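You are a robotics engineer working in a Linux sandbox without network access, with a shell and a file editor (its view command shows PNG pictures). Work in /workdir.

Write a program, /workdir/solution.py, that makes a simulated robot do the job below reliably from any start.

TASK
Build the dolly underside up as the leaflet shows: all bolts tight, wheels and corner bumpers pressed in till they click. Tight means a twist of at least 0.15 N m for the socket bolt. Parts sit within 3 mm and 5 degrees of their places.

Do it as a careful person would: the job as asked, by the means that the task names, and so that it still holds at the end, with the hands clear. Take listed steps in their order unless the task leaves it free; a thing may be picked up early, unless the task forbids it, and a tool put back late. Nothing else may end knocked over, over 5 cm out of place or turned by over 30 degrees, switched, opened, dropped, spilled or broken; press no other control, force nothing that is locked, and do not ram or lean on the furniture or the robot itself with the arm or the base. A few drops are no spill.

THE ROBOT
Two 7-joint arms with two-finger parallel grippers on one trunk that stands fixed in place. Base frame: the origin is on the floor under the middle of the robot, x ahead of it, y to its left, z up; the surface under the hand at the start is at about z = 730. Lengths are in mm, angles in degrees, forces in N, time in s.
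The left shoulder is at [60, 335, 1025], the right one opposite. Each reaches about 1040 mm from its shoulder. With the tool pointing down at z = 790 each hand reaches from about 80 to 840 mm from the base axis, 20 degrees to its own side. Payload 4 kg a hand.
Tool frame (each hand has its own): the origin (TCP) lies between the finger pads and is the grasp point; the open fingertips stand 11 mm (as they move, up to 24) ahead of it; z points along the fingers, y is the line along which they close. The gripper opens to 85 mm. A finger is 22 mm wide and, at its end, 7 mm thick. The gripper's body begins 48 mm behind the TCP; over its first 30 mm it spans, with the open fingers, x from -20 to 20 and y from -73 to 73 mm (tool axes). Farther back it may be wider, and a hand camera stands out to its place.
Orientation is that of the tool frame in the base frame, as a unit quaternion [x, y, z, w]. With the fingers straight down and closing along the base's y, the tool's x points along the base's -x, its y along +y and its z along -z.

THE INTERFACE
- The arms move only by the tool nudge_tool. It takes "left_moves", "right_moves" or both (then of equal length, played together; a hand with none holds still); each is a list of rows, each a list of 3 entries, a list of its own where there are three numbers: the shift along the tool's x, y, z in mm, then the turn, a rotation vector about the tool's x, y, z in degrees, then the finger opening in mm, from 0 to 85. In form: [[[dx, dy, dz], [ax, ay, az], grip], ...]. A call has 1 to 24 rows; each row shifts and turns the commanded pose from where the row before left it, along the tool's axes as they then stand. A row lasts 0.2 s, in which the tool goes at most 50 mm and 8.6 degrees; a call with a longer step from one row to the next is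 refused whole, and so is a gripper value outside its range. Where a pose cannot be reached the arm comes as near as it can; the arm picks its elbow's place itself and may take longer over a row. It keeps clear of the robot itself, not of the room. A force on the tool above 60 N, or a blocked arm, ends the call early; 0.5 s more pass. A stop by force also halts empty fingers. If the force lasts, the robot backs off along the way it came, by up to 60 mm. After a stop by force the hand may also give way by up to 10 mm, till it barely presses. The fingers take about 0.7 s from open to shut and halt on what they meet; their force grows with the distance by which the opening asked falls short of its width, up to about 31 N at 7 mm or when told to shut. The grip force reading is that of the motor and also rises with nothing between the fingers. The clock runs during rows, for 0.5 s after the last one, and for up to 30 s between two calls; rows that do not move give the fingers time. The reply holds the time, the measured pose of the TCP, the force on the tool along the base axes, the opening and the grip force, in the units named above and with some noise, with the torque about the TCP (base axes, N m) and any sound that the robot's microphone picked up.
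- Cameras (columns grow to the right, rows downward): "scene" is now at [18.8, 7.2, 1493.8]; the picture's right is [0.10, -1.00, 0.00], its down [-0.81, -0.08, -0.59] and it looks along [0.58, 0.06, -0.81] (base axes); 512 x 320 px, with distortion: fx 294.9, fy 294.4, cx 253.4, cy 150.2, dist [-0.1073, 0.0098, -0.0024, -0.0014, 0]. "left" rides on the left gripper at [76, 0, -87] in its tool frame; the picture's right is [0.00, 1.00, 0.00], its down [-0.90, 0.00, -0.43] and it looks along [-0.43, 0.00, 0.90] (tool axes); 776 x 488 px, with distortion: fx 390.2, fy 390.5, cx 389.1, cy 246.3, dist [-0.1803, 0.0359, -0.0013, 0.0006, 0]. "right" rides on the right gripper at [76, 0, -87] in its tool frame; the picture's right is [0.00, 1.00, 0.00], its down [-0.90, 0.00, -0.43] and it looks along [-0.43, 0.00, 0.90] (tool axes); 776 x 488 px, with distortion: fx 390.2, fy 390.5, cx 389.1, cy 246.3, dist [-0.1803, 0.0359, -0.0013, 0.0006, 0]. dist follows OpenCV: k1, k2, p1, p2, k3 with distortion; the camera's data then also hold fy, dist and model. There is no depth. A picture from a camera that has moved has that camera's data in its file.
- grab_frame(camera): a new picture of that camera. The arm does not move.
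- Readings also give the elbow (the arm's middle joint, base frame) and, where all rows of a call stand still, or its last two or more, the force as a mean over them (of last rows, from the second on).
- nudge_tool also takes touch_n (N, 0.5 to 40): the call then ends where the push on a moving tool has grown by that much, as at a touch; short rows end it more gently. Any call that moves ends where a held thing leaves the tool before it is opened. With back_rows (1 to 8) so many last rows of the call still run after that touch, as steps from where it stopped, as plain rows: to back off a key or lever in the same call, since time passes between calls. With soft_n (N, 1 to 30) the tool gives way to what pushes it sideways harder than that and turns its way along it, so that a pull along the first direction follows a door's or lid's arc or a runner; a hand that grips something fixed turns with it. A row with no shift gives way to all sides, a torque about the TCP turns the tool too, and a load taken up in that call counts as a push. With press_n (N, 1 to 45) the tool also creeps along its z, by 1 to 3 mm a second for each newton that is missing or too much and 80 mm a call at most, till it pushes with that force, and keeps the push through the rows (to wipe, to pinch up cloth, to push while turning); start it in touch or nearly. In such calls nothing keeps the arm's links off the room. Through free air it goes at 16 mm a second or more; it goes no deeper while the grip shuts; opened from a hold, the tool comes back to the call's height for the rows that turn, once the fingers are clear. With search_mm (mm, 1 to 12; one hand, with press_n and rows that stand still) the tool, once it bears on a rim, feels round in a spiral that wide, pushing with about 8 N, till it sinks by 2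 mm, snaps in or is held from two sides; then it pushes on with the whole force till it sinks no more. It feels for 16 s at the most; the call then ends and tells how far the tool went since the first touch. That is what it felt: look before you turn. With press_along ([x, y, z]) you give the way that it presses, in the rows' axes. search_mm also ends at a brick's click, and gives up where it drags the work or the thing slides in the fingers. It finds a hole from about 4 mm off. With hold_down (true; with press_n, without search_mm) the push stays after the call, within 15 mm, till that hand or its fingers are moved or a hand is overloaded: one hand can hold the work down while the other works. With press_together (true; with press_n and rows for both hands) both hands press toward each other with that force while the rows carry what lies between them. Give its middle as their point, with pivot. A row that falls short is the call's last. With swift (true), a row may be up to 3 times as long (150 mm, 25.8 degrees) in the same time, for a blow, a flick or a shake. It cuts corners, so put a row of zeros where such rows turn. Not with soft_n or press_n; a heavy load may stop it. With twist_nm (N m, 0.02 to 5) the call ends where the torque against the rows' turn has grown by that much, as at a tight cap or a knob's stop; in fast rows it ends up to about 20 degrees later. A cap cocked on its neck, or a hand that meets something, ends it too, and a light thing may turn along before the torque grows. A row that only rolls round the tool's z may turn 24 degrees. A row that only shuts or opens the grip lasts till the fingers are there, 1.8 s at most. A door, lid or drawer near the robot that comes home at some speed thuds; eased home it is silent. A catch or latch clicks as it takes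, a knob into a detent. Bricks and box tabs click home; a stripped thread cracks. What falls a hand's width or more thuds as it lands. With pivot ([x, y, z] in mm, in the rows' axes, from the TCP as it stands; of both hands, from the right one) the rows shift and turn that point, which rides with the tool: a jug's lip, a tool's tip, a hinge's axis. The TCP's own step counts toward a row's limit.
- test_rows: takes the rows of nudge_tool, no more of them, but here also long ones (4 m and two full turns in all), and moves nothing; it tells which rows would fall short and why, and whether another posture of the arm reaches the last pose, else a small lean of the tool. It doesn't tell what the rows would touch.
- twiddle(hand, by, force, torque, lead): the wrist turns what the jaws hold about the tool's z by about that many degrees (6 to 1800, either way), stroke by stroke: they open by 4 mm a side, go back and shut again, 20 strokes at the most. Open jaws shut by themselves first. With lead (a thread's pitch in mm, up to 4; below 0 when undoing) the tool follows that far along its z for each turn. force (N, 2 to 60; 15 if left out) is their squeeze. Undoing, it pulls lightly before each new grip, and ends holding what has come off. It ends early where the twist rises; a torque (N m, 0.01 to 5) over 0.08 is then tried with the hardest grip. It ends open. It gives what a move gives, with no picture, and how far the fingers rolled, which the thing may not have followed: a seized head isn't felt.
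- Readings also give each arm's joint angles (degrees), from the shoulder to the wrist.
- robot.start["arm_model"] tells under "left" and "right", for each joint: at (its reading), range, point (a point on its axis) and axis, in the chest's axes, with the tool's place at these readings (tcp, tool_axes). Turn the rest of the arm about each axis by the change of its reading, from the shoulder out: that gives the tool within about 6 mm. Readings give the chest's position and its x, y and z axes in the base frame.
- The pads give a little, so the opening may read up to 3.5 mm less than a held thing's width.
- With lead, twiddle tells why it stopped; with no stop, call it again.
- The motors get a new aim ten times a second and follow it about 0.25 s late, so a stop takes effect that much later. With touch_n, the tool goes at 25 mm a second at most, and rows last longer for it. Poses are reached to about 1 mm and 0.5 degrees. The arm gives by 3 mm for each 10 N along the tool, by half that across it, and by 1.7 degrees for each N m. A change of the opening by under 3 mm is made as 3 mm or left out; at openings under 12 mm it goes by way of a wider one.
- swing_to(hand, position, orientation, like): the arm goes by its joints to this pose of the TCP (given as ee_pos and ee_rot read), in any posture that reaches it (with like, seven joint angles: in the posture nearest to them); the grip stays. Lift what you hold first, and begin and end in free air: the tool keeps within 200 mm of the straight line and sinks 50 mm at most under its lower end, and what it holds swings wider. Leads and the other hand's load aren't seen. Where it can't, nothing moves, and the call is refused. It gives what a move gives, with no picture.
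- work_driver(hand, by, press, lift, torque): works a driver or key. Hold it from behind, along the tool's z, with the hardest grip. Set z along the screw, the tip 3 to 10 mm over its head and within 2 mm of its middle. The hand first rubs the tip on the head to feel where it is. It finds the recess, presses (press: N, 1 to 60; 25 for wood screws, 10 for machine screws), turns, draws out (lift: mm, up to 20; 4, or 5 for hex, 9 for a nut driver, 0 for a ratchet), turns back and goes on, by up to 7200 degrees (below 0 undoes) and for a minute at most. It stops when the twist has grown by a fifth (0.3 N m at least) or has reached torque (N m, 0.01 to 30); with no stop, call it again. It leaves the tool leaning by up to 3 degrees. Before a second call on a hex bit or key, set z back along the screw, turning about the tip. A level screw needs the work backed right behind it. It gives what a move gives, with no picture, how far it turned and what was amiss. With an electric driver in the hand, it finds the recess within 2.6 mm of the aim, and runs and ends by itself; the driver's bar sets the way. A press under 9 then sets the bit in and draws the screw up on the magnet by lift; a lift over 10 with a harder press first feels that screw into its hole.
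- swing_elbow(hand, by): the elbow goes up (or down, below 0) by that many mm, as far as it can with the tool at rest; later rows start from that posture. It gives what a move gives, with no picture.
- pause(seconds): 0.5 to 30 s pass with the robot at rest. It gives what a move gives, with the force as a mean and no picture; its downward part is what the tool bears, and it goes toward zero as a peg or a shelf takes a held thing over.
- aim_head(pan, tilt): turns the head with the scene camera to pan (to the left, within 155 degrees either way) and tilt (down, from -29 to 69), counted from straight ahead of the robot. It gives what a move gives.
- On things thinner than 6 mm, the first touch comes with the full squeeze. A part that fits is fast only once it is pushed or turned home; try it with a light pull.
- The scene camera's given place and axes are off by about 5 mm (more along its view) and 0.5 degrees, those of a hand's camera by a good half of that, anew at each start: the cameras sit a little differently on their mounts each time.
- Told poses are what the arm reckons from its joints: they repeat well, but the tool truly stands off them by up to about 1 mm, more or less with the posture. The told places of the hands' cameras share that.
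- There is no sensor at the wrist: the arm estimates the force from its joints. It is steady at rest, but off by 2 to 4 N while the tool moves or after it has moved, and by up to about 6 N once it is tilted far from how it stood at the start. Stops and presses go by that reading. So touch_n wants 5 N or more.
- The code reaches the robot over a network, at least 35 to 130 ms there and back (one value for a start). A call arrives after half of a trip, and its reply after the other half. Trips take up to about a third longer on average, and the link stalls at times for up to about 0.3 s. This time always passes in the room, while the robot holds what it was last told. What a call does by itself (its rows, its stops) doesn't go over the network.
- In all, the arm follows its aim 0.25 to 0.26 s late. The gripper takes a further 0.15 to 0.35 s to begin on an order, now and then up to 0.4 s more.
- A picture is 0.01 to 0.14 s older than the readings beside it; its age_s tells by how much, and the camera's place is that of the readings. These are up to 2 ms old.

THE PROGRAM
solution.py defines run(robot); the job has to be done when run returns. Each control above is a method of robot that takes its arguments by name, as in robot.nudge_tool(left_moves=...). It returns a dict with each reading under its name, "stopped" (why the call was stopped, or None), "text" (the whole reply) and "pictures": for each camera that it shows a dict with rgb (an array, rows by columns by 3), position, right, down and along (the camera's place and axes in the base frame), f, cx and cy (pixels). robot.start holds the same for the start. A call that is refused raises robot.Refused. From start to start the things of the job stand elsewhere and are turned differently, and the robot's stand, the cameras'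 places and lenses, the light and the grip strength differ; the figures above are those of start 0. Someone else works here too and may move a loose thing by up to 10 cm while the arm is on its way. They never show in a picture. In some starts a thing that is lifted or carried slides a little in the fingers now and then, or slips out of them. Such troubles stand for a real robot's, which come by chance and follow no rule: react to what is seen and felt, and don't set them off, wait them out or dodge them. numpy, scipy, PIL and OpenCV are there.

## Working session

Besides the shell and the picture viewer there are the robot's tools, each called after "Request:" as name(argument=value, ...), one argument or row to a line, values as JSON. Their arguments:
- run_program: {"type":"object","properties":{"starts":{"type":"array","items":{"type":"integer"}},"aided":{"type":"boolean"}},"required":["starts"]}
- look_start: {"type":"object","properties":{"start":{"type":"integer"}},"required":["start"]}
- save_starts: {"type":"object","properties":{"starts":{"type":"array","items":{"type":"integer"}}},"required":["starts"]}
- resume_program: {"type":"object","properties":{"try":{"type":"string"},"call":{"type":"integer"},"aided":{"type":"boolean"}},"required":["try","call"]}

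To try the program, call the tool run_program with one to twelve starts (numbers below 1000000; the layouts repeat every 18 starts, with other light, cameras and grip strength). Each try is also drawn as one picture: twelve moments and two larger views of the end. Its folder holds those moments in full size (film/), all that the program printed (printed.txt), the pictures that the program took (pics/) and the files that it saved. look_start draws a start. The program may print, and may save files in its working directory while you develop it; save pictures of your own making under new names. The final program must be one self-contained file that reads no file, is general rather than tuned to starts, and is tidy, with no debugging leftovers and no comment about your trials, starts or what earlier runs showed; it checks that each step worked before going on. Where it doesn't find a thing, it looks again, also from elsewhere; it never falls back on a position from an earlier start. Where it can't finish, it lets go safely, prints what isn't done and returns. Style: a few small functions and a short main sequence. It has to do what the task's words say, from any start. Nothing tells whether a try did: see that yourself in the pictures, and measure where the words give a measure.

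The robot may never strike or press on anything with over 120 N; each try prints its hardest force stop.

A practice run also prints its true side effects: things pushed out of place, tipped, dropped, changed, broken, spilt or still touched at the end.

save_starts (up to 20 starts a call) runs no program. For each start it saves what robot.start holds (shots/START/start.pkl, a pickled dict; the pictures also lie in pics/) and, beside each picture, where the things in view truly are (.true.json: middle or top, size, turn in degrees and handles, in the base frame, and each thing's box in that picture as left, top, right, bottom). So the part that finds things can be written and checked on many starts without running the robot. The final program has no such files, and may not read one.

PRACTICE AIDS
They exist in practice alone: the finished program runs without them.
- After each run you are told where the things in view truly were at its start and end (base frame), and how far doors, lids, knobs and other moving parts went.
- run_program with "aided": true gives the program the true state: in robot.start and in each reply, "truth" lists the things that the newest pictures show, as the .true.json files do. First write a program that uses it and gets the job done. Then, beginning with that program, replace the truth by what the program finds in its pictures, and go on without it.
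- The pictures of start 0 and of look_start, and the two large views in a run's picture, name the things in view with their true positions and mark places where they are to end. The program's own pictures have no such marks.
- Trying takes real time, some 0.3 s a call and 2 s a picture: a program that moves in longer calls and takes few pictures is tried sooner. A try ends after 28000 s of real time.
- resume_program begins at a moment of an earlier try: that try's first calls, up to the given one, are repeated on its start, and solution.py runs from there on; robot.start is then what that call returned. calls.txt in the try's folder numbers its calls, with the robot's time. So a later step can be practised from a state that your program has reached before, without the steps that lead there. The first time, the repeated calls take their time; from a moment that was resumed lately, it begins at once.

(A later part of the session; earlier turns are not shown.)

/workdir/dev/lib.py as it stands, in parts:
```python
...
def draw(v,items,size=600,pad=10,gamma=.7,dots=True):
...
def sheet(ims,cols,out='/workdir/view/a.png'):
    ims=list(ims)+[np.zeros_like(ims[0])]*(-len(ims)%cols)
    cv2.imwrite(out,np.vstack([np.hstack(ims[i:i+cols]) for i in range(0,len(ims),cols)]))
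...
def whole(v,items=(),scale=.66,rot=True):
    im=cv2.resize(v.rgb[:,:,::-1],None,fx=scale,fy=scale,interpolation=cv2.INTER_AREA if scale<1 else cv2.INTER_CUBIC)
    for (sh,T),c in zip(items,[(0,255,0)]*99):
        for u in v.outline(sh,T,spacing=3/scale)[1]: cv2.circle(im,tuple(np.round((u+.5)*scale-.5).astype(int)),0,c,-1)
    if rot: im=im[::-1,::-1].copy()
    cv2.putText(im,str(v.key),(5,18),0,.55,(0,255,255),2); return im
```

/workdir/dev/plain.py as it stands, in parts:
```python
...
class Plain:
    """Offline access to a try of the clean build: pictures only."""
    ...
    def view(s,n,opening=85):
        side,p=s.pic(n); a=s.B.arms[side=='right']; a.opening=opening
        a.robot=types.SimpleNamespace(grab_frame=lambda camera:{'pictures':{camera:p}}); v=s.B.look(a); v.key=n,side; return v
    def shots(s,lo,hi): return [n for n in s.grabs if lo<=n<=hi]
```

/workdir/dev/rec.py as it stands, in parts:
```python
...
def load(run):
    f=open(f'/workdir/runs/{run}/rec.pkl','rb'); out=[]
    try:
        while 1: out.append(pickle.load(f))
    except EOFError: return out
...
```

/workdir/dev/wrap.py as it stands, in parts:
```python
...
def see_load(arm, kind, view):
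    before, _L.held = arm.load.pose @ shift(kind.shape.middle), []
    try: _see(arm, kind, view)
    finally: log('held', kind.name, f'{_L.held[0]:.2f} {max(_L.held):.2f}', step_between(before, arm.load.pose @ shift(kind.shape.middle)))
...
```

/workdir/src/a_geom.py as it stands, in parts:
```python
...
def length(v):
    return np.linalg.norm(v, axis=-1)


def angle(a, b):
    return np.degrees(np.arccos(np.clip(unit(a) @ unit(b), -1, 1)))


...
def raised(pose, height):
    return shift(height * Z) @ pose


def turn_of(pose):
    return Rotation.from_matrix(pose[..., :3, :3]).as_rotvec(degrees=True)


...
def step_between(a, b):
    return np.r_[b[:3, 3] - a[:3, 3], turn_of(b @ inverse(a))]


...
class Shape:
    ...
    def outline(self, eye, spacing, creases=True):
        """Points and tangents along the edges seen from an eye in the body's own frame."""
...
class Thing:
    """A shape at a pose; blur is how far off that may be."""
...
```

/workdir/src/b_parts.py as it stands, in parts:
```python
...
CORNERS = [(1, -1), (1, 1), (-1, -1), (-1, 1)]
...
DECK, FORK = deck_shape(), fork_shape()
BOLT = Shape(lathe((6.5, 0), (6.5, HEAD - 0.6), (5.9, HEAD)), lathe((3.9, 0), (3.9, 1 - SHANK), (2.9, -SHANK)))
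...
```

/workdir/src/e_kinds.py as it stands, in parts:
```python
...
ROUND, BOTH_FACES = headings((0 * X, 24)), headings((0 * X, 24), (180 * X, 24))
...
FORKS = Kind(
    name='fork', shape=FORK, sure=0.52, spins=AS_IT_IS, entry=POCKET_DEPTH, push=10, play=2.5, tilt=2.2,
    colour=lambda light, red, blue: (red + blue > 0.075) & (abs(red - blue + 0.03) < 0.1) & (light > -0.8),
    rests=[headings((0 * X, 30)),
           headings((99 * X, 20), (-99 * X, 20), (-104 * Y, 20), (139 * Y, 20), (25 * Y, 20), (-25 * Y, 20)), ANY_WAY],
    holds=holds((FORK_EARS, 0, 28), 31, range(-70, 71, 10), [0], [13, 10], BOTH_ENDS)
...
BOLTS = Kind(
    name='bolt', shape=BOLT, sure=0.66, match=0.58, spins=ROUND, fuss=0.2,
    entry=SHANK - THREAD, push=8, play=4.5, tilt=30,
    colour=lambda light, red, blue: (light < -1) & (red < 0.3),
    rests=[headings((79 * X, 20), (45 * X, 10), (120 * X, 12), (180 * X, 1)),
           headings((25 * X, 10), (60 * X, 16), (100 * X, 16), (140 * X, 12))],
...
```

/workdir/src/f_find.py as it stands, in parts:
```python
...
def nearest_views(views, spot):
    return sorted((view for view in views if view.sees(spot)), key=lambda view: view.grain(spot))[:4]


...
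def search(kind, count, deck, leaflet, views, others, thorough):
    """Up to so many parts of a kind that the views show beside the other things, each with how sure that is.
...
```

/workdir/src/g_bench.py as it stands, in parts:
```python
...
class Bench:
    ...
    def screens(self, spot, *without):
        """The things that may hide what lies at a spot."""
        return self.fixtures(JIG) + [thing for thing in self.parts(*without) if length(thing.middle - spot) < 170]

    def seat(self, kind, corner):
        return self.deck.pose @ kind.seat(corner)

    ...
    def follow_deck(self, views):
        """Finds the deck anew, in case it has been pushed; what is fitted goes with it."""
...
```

View /workdir/view/a.png

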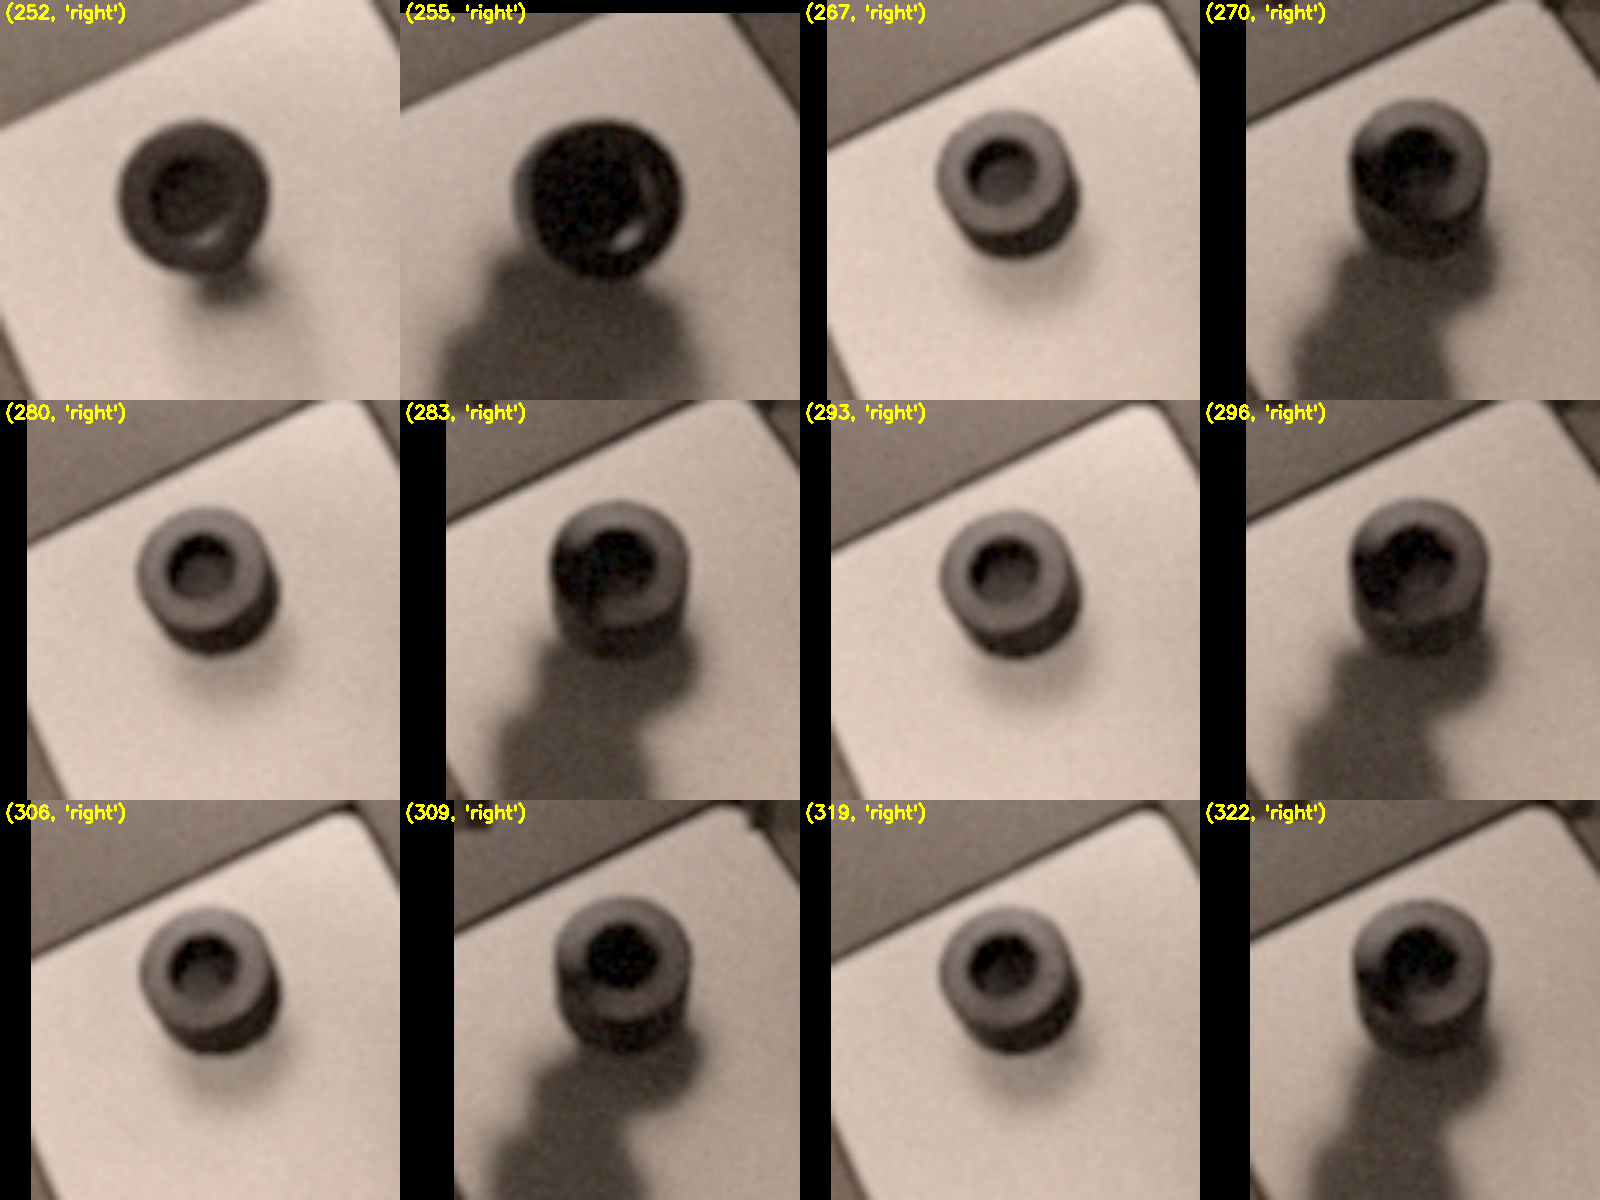

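```bash
cd /workdir && cat > /tmp/q2.py <<'EOF'
exec(open('/workdir/dev/plain.py').read())
r=Plain('031_start86','029_start68'); B=r.B; print([d[:3,3] for d in r.decks],turn_of(B.deck.pose))
for c in CORNERS: B.fitted[FORKS,c]=Thing(FORK,B.seat(FORKS,c))
for c in CORNERS[:2]: B.fitted[BOLTS,c]=Thing(BOLT,raised(B.seat(BOLTS,c),-7))
D=B.deck.pose.copy()
ims=[]
for n,w in ((326,12.5),(426,31),(509,31),(597,31)):
    v=r.view(n,w); p,m=locate(DECK,D,[v],(1.5,1.5,.5,.2,.2,.3),[Thing(t.shape,t.pose,0) for t in B.screens(D[:3,3])]); print(n,v.key,m,step_between(D,p),len(v.outline(DECK,D)[0]))
    ims.append(whole(v,[(DECK,D)],1.0))
sheet(ims,2)
_l=locate
def locate(*a,**k):
    p,m=_l(*a,**k)
    if a[3][0]==2: print('   ',step_between(D,a[1])[[0,1,5]],step_between(D,p)[[0,1,5]],round(m,2)) if m>.25 or length(step_between(D,p))<10 else None
    return p,m
for lo,hi in ((338,376),(446,484),(521,559)):
    V=[r.view(n) for n in r.shots(lo,hi)]; B.deck.pose=D.copy(); print(lo,[v.key for v in nearest_views(V,B.deck.middle)]); F={k:t.pose.copy() for k,t in B.fitted.items()}
    B.follow_deck(V); print(step_between(D,B.deck.pose))
    for k,t in B.fitted.items(): t.pose=F[k]
EOF
python /tmp/q2.py
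```

```text
[array([535.69,  49.59, 760.05]), array([535.65,  48.57, 760.01])] [-0.08 -0.02  0.03]
326 (326, 'right') 0.24423285000516293 [-0.49  0.36  0.87 -0.37 -0.28 -0.16] 496
426 (426, 'left') 0.3582782907807736 [-0.59 -1.91 -0.28 -0.16 -0.19 -0.33] 498
509 (509, 'right') 0.2671580347418546 [-0.56 -0.68  0.2  -0.13 -0.21  0.12] 543
597 (597, 'left') 0.24962940573513862 [-1.54 -0.33 -0.4  -0.21  0.2   0.12] 521
338 [(353, 'left'), (376, 'right'), (356, 'left'), (350, 'left')]
    [-1.14 -2.13 -1.57] [-1.59 -2.16 -1.64] 0.29
    [-2.2  -1.39 -2.45] [-1.52 -2.2  -1.68] 0.28
    [ -0.35 -14.93  -0.96] [ -0.32 -14.99  -0.96] 0.26
    [ -1.69 -14.87  -0.37] [ -0.4  -14.92  -0.94] 0.26
[ 0.  0.  0.  0. -0.  0.]
446 [(484, 'right'), (461, 'left'), (464, 'left'), (458, 'left')]
    [ 0.7  -4.62 -0.57] [ 0.7  -4.68 -0.58] 0.29
    [-5.07 -3.93 -2.06] [-3.51 -3.98 -2.29] 0.26
    [  0.58 -16.91  -0.5 ] [  0.57 -16.9   -0.5 ] 0.3
    [ 0.8   8.64 -0.5 ] [ 0.81  8.66 -0.5 ] 0.27
    [ 0.81 -4.44 -1.34] [ 0.7  -4.72 -0.58] 0.29
    [ -2.78 -16.69   0.42] [ -1.12 -16.69   0.25] 0.26
    [  0.4  -43.99  -0.5 ] [  0.39 -44.03  -0.51] 0.27
[ 0.  0.  0.  0. -0.  0.]
521 [(536, 'left'), (559, 'right'), (539, 'left'), (533, 'left')]
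    [-1.36 -4.11 -1.52] [-1.36 -3.43 -1.78] 0.23
    [-1.76 -4.16 -1.4 ] [-1.46 -3.65 -1.73] 0.23
[ 0.  0.  0.  0. -0.  0.]
```

View /workdir/view/a.png

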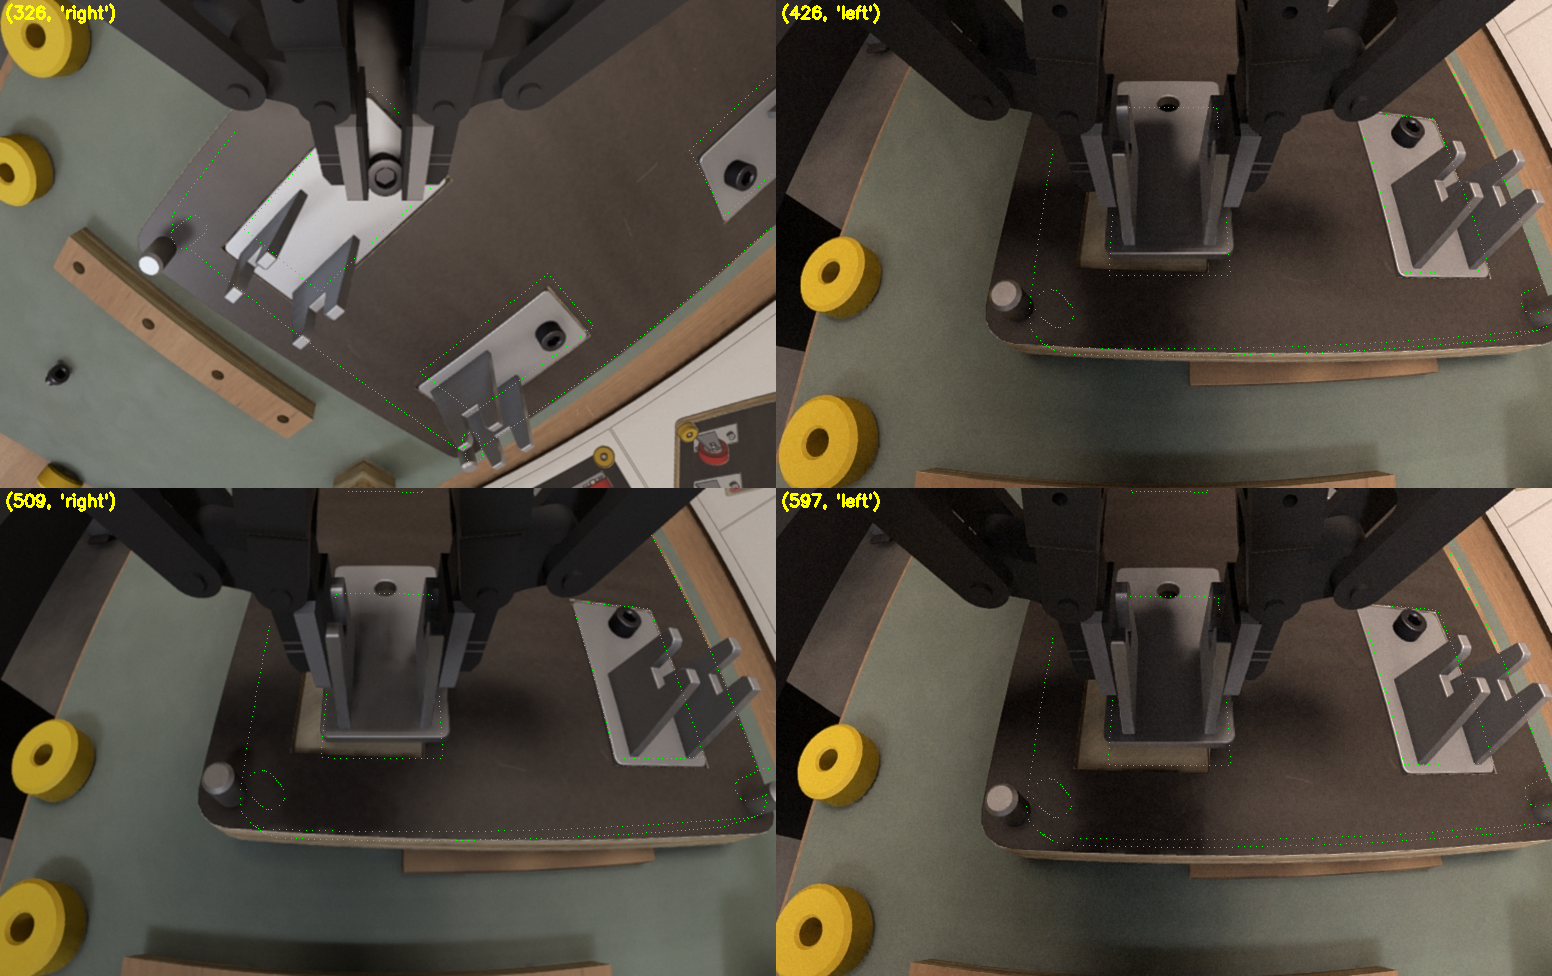

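```bash
cd /workdir && cat > /tmp/q3.py <<'EOF'
exec(open('/workdir/dev/plain.py').read())
r=Plain('031_start86','029_start68'); B=r.B
for c in CORNERS: B.fitted[FORKS,c]=Thing(FORK,B.seat(FORKS,c))
D=B.deck.pose.copy()
L=[l.split() for l in open(r.dir+'/calls.txt')]; out=[];prev=0
for l in L:
    n,t,name=int(l[0]),float(l[1]),l[3]
    if 160<=n<=330: out.append({'nudge_tool':f'n{t-prev:.0f}','test_rows':'t','grab_frame':f'G{n}'}.get(name,f'\n{name}{n}[{t-prev:.0f}s]@{t:.0f}'))
    prev=t
print(' '.join(out))
ims=[]
for n in r.shots(240,326):
    v=r.view(n,20); p=D
    for s in (12,12,3): p,m=locate(DECK,p,[v],(s,s,s/2,s/4,s/4,s/3),list(B.fitted.values()))
    print(v.key,v.tool[:3,3],round(m,2),step_between(D,p)); ims.append(whole(v,[(DECK,D)],.515))
sheet(ims,4)
for lo,hi in ((338,376),(446,484),(521,559)):
    V=nearest_views([r.view(n) for n in r.shots(lo,hi)],B.deck.middle); p=D
    for s in (12,12,12,3):
        p,m=locate(DECK,p,V,(s,s,s/2,s/4,s/4,s/3),list(B.fitted.values())); print(lo,round(m,2),step_between(D,p))
EOF
python /tmp/q3.py
```

```text
n1 n5 n5 n2 n1 t n1 G167 t n1 G170 t n6 G173 t n1 G176 t n1 n2 n1 n2 n2 t n5 G185 n2 n1 n5 n2 n1 t n3 G193 t n1 G196 t n1 n2 n1 
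twiddle201[60s]@396 n1 t n4 G205 t n1 G208 t n1 n1 n1 
twiddle213[61s]@469 n2 t n4 G217 t n1 G220 t n1 n1 n1 
twiddle225[52s]@532 n2 t n1 n2 n5 n1 t n5 n1 G235 t n1 G238 t n1 n2 n1 n1 n2 t n6 n3 G248 n2 n1 n5 n2 n1 t n3 G256 t n1 G259 t n1 n2 n1 
twiddle264[64s]@661 n1 t n6 n3 G269 t n1 G272 t n1 n2 n1 
twiddle277[64s]@741 n2 t n5 n3 G282 t n1 G285 t n1 n1 n1 
twiddle290[19s]@776 n1 t n1 n2 n5 n1 t n4 t n5 n2 G302 t n1 G305 t n1 n2 n1 n1 n2 t n4 G314 t n1 G317 n1 n1 n5 n4 n7 n1 t n1 G326 n4 t n2 n2
(248, 'left') [581.64  96.09 804.56] 0.83 [-0.56  1.21  1.41 -0.66 -0.47 -0.49]
(256, 'left') [553.64 119.74 831.99] 0.72 [-0.11  0.44  0.65 -0.24 -0.2  -0.15]
(259, 'left') [588.87  99.4  811.94] 0.83 [ 0.24  0.21 -0.07  0.07 -0.14 -0.1 ]
(269, 'left') [553.48 118.19 831.79] 0.73 [-0.12  0.26  0.68 -0.22 -0.21 -0.19]
(272, 'left') [588.96  99.94 811.49] 0.8 [ 0.07  0.08  0.31  0.02 -0.17 -0.1 ]
(282, 'left') [553.27 120.   832.21] 0.72 [-0.18  0.22  0.66 -0.24 -0.2  -0.2 ]
(285, 'left') [588.96  99.27 811.94] 0.83 [ 0.18  0.22  0.36  0.01 -0.17 -0.11]
(302, 'right') [ 432.28 -240.24  843.28] 0.74 [ 0.58  1.78 -1.19  0.4  -0.14 -0.18]
(305, 'right') [ 396.53 -265.54  818.45] 0.69 [ 0.39  1.52 -0.06  0.16 -0.14 -0.18]
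(314, 'right') [464.58   2.62 805.57] 0.7 [-0.17  0.25  0.05  0.13  0.02  0.06]
(317, 'right') [464.46   2.69 803.91] 0.73 [ 0.14  0.62 -0.25  0.01 -0.03 -0.01]
(326, 'right') [464.78   0.54 806.87] 0.66 [ 0.4  -1.97 12.47 -1.16  5.87 -1.09]
338 0.61 [-4.71 -2.91  8.29 -1.7   2.2  -1.95]
338 0.61 [-4.71 -2.91  8.29 -1.7   2.2  -1.95]
338 0.61 [-4.71 -2.92  8.29 -1.7   2.2  -1.95]
338 0.61 [-4.71 -2.89  8.29 -1.71  2.2  -1.95]
446 0.59 [-4.98 -5.14  8.18 -1.72  2.03 -1.51]
446 0.59 [-4.98 -5.14  8.18 -1.72  2.03 -1.51]
446 0.59 [-4.98 -5.14  8.18 -1.72  2.03 -1.51]
446 0.59 [-4.98 -5.14  8.18 -1.72  2.03 -1.51]
521 0.59 [-5.24 -5.18  8.51 -1.65  2.1  -1.42]
521 0.6 [-5.24 -5.18  8.52 -1.65  2.1  -1.42]
521 0.59 [-5.24 -5.18  8.52 -1.65  2.1  -1.42]
521 0.6 [-5.24 -5.18  8.52 -1.65  2.1  -1.42]
```

View /workdir/view/a.png

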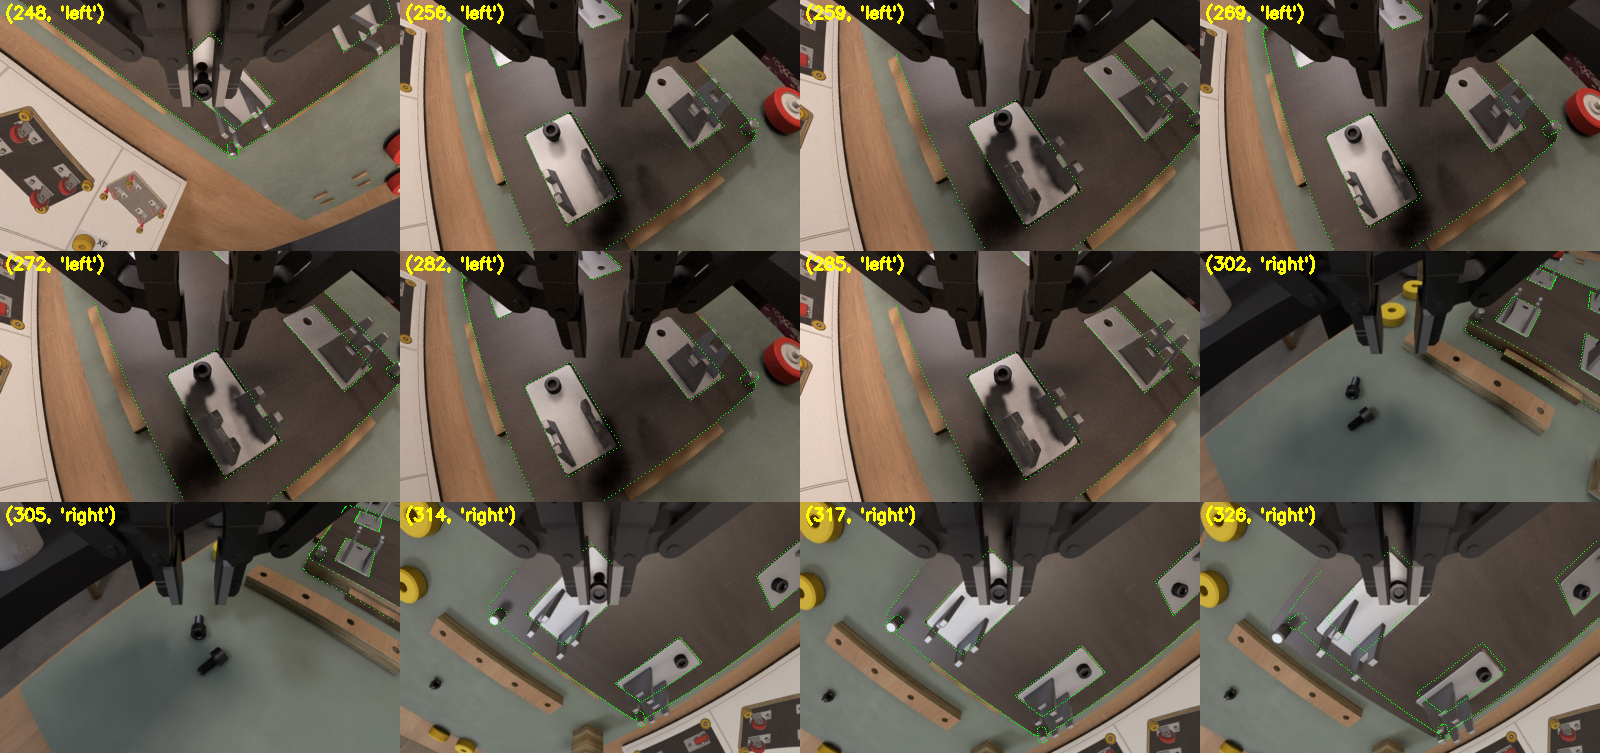

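```bash
cd /workdir && cat > /tmp/q4.py <<'EOF'
exec(open('/workdir/dev/plain.py').read())
r=Plain('031_start86','029_start68'); B=r.B; a=B.arms[1]; S=B.seat(BOLTS,(-1,-1)); ims=[]
v=r.view(314,12.5); print('lean',angle(v.tool[:3,2],-Z),v.tool[:3,2])
pl=min(((length(step_between(raised(S@sp,21),v.tool@h.pose)),h) for h in BOLTS.holds for sp in ROUND),key=lambda e:e[0]); print(pl[0],pl[1].pose[:3,3])
a.load=Thing(BOLT,pl[1].pose.copy())
for n in (314,317,326):
    v=r.view(n,12.5); before=a.load.pose.copy()
    try: see_load(a,BOLTS,v)
    except Trouble as t: print(t)
    p=a.pose@a.load.pose; print(n,step_between(before,a.load.pose),'bolt vs seat',step_between(S,p)[:3],angle(p[:3,2],Z),'tool lean',angle(v.tool[:3,2],-Z))
    for dots in (0,1): ims.append(draw(v,[(BOLT,p)],500,30,dots=dots)[::-1,::-1].copy())
sheet(ims[::2]+ims[1::2],3)
EOF
python /tmp/q4.py; cat runs/02[5689]_*/log.txt | grep twiddle | grep -o "stopped.*" | sort | uniq -c;  cat runs/02[5689]_*/log.txt | grep twiddle | grep -o "heard.*" | sort | uniq -c; grep -E "twiddle|seated bolt" runs/029_start74/log.txt | sed -E 's/stops so far.*60 N//; s/F \[.*\] w/w/; s/\] 0\..*/]/' | cut -c1-170 | head -24; python - <<'EOF'
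import re,glob,numpy as np
z=[];multi=[]
for f in sorted(glob.glob('/workdir/runs/02[5689]_*/log.txt')):
    L=open(f).read().split('\n')
    for i,l in enumerate(L):
        if re.search(r'> put_in .* bolt',l):
            np_=0
            for k in L[i+1:]:
                if "'press_n': 8" in k: np_+=1
                if 'TROUBLE' in k: break
                m=re.search(r'< seated bolt (\w+) \d [\d.]+ \[(.*?)\]',k)
                if m:
                    s=np.array(m[2].split(),float); z.append((s[2],np.hypot(*s[3:5]),np_))
                    if np_>1 or np.hypot(*s[3:5])>6 or abs(s[2]-1)>2: print(f[14:27],k[:100],np_)
                    break
z=np.array(z); print(len(z),np.percentile(z[:,0],[2,10,50,90,98]))
EOF
```

```text
lean 54.75956512310436 [ 0.58 -0.58 -0.58]
1.7104550552835653 [-3.28  0.   23.37]
314 [ 2.96 -0.47 -0.74 -0.34  7.6  -0.37] bolt vs seat [ 0.15 -0.05 25.17] 7.3780930039069155 tool lean 54.75956512310436
317 [-0.34 -0.09  0.31  0.01 -1.31  0.02] bolt vs seat [-0.78  1.13 21.35] 0.5124925641661806 tool lean 49.221946368031475
326 [ 0.47  0.04 -1.41  0.04  0.76 -0.02] bolt vs seat [-1.12 -0.55 25.54] 1.1569993953792521 tool lean 49.0695375484714
      2 stopped: it turns too hard, or the strokes slip, at about 0.21 N m
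      1 stopped: it turns too hard, or the strokes slip, at about 0.24 N m
    140 stopped: the twist at the wrist rose to the torque asked for
[224 358]   < seated bolt True 2 0.78 [ 0.8 -0.5  0.7  0.2 -0.7  0.1]
[229 445]   twiddle left {'by': 1800} [742.9, 41.3, 785.4] w 20.0 fingers rolled: 966.0 | strokes: 7
[236 451]   < seated bolt True 2 0.94 [-0.1  0.9 -3.1 -0.3  0.1 -0.2]
[241 515]   twiddle left {'by': 1800} [741.2, 41.7, 789.7] w 20.9 fingers rolled: 800.0 | strokes: 5
[248 522]   < seated bolt True 2 0.93 [ 0.3  0.3 -5.9  0.2 -0.4 -0.1]
[253 569]   twiddle left {'by': 1800} [741.8, 42.2, 788.2] w 20.3 fingers rolled: 344.0 | strokes: 4 | stopped: the twist at the wrist rose to the torque asked for
[290 636]   < seated bolt True 2 0.87 [ 0.2  0.6  0.4 -0.5  0.6 -0.2]
[295 712]   twiddle left {'by': 1800} [742.2, 158.8, 785.2] w 19.7 fingers rolled: 960.0 | strokes: 6
[302 718]   < seated bolt True 2 0.91 [ 0.1 -0.1 -2.4 -0.3 -0.8  0.1]
[307 794]   twiddle left {'by': 1800} [743.1, 159.0, 788.0] w 18.8 fingers rolled: 960.0 | strokes: 6
[314 800]   < seated bolt True 2 0.87 [ 0.1  0.1 -5.7  0.1 -0.6  0.2]
[319 867]   twiddle left {'by': 1800} [743.0, 158.8, 787.7] w 18.8 fingers rolled: 488.0 | strokes: 6
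[326 872]   < seated bolt True 2 0.92 [-0.  -0.8 -5.6  1.  -1.4  0.2]
[331 889]   twiddle left {'by': 1800} [743.1, 158.5, 787.4] w 18.8 fingers rolled: 2.0 | strokes: 2 | stopped: the twist at the wrist rose to the torque asked for
[391 992]   < seated bolt True 2 0.82 [  0.3 -28.4 -11.6  -0.2   0.1  -0.1]
[396 1056]   twiddle left {'by': 1800} [627.3, 40.3, 788.3] w 20.0 fingers rolled: 820.0 | strokes: 6
[403 1062]   < seated bolt True 2 0.83 [ 0.2  0.  -2.6 -0.   0.  -0.2]
[408 1127]   twiddle left {'by': 1800} [628.1, 40.7, 787.0] w 20.3 fingers rolled: 820.0 | strokes: 6
[415 1133]   < seated bolt True 2 0.94 [ 0.2  0.2 -4.8  0.6 -0.4 -0.1]
[420 1201]   twiddle left {'by': 1800} [626.1, 40.8, 787.6] w 18.8 fingers rolled: 820.0 | strokes: 6
[427 1207]   < seated bolt True 2 0.90 [ 0.4  0.6 -8.1 -0.2  0.4  0.1]
[432 1283]   twiddle left {'by': 1800} [627.3, 40.1, 788.4] w 18.8 fingers rolled: 282.0 | strokes: 10
[439 1288]   < seated bolt True 2 0.87 [-0.2 -0.6 -5.8  1.2 -1.1 -0.4]
[444 1304]   twiddle left {'by': 1800} [626.8, 39.9, 787.4] w 18.8 fingers rolled: 11.0 | strokes: 2 | stopped: the twist at the wrist rose to the torque asked for
026_start54/l [332 819]   < seated bolt True 2 0.83 [  0.8 -27.5 -11.6  -0.1   0.3  -0.2] 0.83 0.78 0.49 0.51 0.55 2
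026_start55/l [453 892]   < seated bolt True 2 0.81 [ 0.9  0.4  0.7 -0.6  0.1  0.3] 0.77 0.81 0.54 0.50 0.25 0.32  2
026_start56/l [228 358]   < seated bolt True 2 0.81 [ 0.6 -0.1  1.2  0.2 -0.9 -0.2] 0.67 0.81 0.46 0.38 0.53 0.29  2
026_start56/l [294 632]   < seated bolt False 2 0.66 [  1.6  26.5 -11.    0.2  -0.2   0. ] 0.66 0.66 0.32 0.25 0.3 2
026_start56/l [477 1058]   < seated bolt True 2 0.79 [  0.5 -27.3 -11.4  -0.2   0.1  -0.1] 0.79 0.76 0.49 0.48 0.4 1
026_start57/l [333 678]   < seated bolt True 2 0.86 [-0.5  0.4  2.  -0.5  0.1  0.4] 0.73 0.86 0.50 0.39 0.51 0.63  2
026_start57/l [399 939]   < seated bolt True 2 0.79 [  0.7 -28.9 -11.6  -0.2   0.2   0. ] 0.77 0.79 0.73 0.43 0.42 1
026_start59/l [331 806]   < seated bolt True 2 0.78 [  0.4 -26.4 -13.1  -0.4  -0.3   0.3] 0.78 0.71 0.50 0.40 0.41 1
026_start60/l [193 310]   < seated bolt False 2 0.48 [ -0.2 -27.  -11.6  -0.6  -0.8   0.1] 0.48 0.27 0.23 0.30 0.2 1
026_start61/l [322 811]   < seated bolt True 2 0.73 [  0.4 -27.  -12.5  -0.3  -0.2   0.1] 0.73 0.69 0.47 0.52 0.39 1
026_start62/l [273 431]   < seated bolt True 2 0.85 [ 0.5 -0.8  1.  -0.6 -0.  -0.2] 0.70 0.85 0.55 0.55 0.51 0.40  2
026_start62/l [399 945]   < seated bolt True 2 0.81 [  0.6 -28.6 -11.5  -0.2   0.1  -0. ] 0.81 0.73 0.55 0.42 0.44 1
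026_start63/l [260 587]   < seated bolt True 2 0.75 [ 0.2  0.4  2.5 -0.6 -0.2  0.4] 0.72 0.75 0.46 0.31 0.46 0.49  2
026_start64/l [196 305]   < seated bolt True 2 0.75 [ 0.1 -0.6  0.4  0.5  0.  -0.1] 0.63 0.75 0.53 0.50 0.35 0.33  2
026_start65/l [194 296]   < seated bolt True 2 0.80 [  0.  -28.8 -11.7  -0.2   0.1   0.6] 0.80 0.74 0.46 0.41 0.31 1
028_start57/l [367 542]   < seated bolt True 2 0.81 [  0.6 -28.1 -11.9  -0.3   0.    0.2] 0.81 0.79 0.47 0.43 0.48 1
028_start57/l [571 1131]   < seated bolt True 2 0.80 [ -0.5 -27.  -13.5  -0.2  -0.1   0.3] 0.80 0.74 0.73 0.47 0.4 1
028_start66/l [194 318]   < seated bolt True 2 0.79 [ -0.  -28.3 -12.1  -0.2  -0.    0.3] 0.79 0.72 0.72 0.47 0.45 1
028_start66/l [320 838]   < seated bolt True 2 0.71 [ -1.1 -29.3 -11.8  -0.2   0.1   0. ] 0.71 0.69 0.60 0.60 0.27 1
028_start67/l [334 865]   < seated bolt True 2 0.82 [  1.1 -28.2 -12.   -0.3   0.1  -0.1] 0.82 0.75 0.70 0.53 0.46 2
028_start68/l [260 406]   < seated bolt True 2 0.84 [  1.  -28.9 -11.9  -0.3   0.1  -0.2] 0.84 0.83 0.54 0.56 0.46 2
028_start68/l [423 1010]   < seated bolt True 2 0.75 [ -0.3 -28.6 -12.2  -0.3   0.3   0. ] 0.75 0.74 0.51 0.54 0.3 2
028_start69/l [195 304]   < seated bolt True 2 0.77 [ 0.4 -0.3  1.2  1.6 -0.6  0. ] 0.71 0.77 0.51 0.54 0.40 0.37  2
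028_start69/l [323 837]   < seated bolt True 2 0.75 [  0.4 -27.  -13.   -0.2  -0.2   0.3] 0.75 0.73 0.47 0.42 0.43 2
028_start70/l [272 429]   < seated bolt True 2 0.77 [ -0.3 -28.7 -12.1  -0.3   0.1   0.2] 0.77 0.63 0.48 0.45 0.25 1
028_start70/l [402 952]   < seated bolt False 2 0.67 [  0.3 -26.1 -12.4  -0.2  -0.1   0.1] 0.67 0.54 0.54 0.46 0.4 1
028_start71/l [442 1269]   < seated bolt True 2 0.75 [  0.3  26.8 -11.8   0.2  -0.1   0.1] 0.75 0.63 0.55 0.50 0.5 1
028_start72/l [208 342]   < seated bolt True 2 0.75 [  0.7 -28.1 -11.3  -0.5   0.1   0. ] 0.75 0.58 0.64 0.46 0.42 1
028_start72/l [341 893]   < seated bolt True 2 0.74 [  0.1 -25.5 -12.2  -0.1  -0.1   0.2] 0.74 0.68 0.46 0.48 0.42 1
028_start73/l [320 859]   < seated bolt True 2 0.80 [  1.  -28.6 -11.7  -0.2   0.2   0.2] 0.80 0.79 0.47 0.47 0.49 1
028_start75/l [403 928]   < seated bolt True 2 0.75 [ -0.  -25.7 -12.6  -0.2  -0.2  -0. ] 0.75 0.59 0.43 0.41 0.46 1
028_start76/l [191 291]   < seated bolt True 2 0.79 [  0.5 -28.5 -11.4  -0.4   0.1  -0.1] 0.79 0.70 0.39 0.39 0.43 1
028_start76/l [346 866]   < seated bolt True 2 0.73 [ -1.1 -28.9 -11.5  -0.5   0.3  -0.2] 0.73 0.63 0.43 0.42 0.33 1
029_start57/l [193 311]   < seated bolt True 2 0.81 [ 0.5 -0.8  1.2  0.4 -0.7 -0.1] 0.80 0.81 0.47 0.32 0.45 0.32  2
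029_start57/l [322 807]   < seated bolt True 2 0.78 [ -0.  -28.5 -11.7  -0.3   0.2  -0.2] 0.78 0.74 0.69 0.41 0.50 1
029_start68/l [195 297]   < seated bolt True 2 0.84 [  0.9 -29.1 -11.8  -0.3   0.1   0.1] 0.84 0.77 0.47 0.48 0.46 1
029_start68/l [340 891]   < seated bolt True 2 0.69 [ -0.3 -26.5 -13.5  -0.1  -0.2   0.1] 0.69 0.61 0.43 0.39 0.49 2
029_start74/l [391 992]   < seated bolt True 2 0.82 [  0.3 -28.4 -11.6  -0.2   0.1  -0.1] 0.82 0.78 0.49 0.46 0.50 1
029_start77/l [506 1065]   < seated bolt True 2 0.79 [  1.  -25.9 -12.3  -0.4  -0.    0.5] 0.79 0.67 0.50 0.54 0.4 1
029_start78/l [424 775]   < seated bolt True 2 0.73 [  0.3  26.2 -13.3   0.4  -0.    0.3] 0.73 0.70 0.69 0.43 0.35 1
029_start78/l [485 1026]   < seated bolt True 2 0.80 [  0.6 -28.8 -11.7  -0.3  -0.1  -0.1] 0.80 0.78 0.75 0.48 0.3 1
029_start78/l [569 1304]   < seated bolt True 2 0.81 [ 0.3 -0.4 -1.2 -0.6 -0.2  0.5] 0.64 0.81 0.81 0.54 0.28 0.55 1
029_start79/l [398 939]   < seated bolt True 2 0.70 [ -0.1 -27.5 -12.5  -0.3  -0.2   0.2] 0.70 0.68 0.64 0.36 0.43 1
029_start80/l [195 302]   < seated bolt True 2 0.70 [  0.7 -27.9 -12.8  -0.5  -0.2   0.2] 0.70 0.69 0.44 0.46 0.51 1
029_start81/l [202 321]   < seated bolt True 2 0.84 [ 0.9 -1.5  1.  -0.1  0.3 -0.2] 0.61 0.84 0.57 0.53 0.60 0.37  2
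029_start81/l [329 842]   < seated bolt True 2 0.81 [  1.1 -28.6 -11.9  -0.3   0.2  -0.2] 0.81 0.74 0.50 0.51 0.47 1
029_start83/l [196 291]   < seated bolt False 2 0.75 [  0.7 -28.4 -11.8  -0.5   0.1   0.1] 0.75 0.52 0.40 0.49 0.3 1
029_start83/l [485 964]   < seated bolt True 2 0.73 [  0.5 -27.6 -12.4  -0.3  -0.3   0.1] 0.73 0.71 0.72 0.47 0.39 1
029_start84/l [198 308]   < seated bolt True 2 0.71 [  0.7 -27.9 -11.8  -0.3   0.1   0. ] 0.71 0.69 0.42 0.40 0.42 1
142 [-13.136 -12.1     0.4     1.29    1.718]
```

View /workdir/view/a.png

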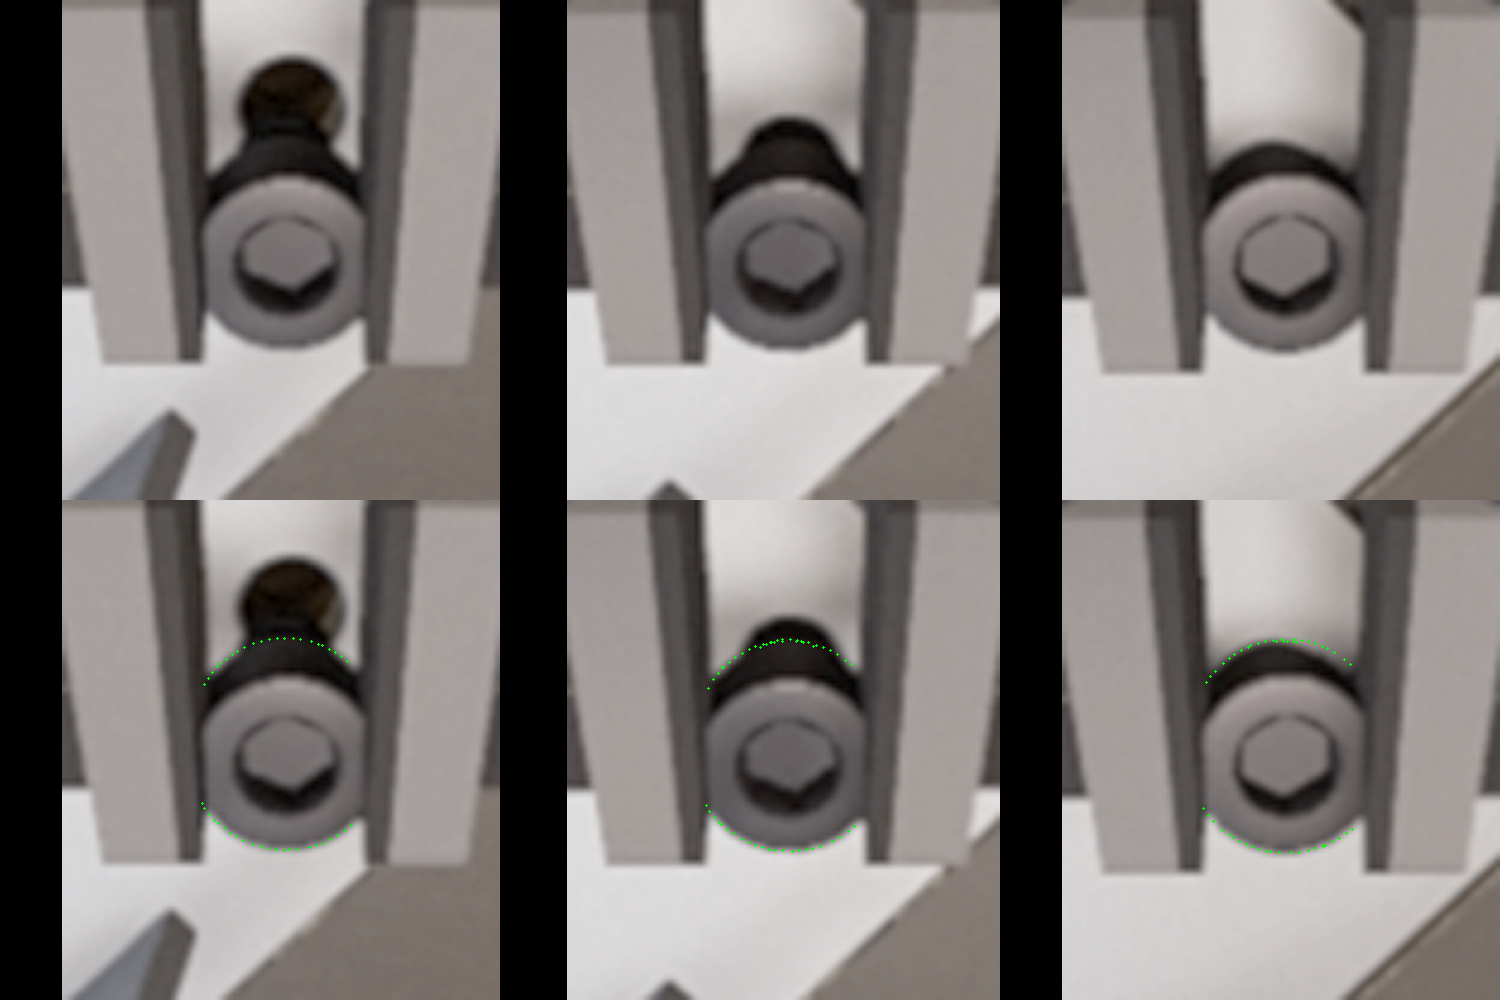

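Request:
save_starts(
  starts=[86,93],
)

```text
shots/86: start.pkl, pics/000_scene.true.json, pics/000_right.true.json, pics/000_left.true.json
shots/93: start.pkl, pics/000_scene.true.json, pics/000_right.true.json, pics/000_left.true.json
```

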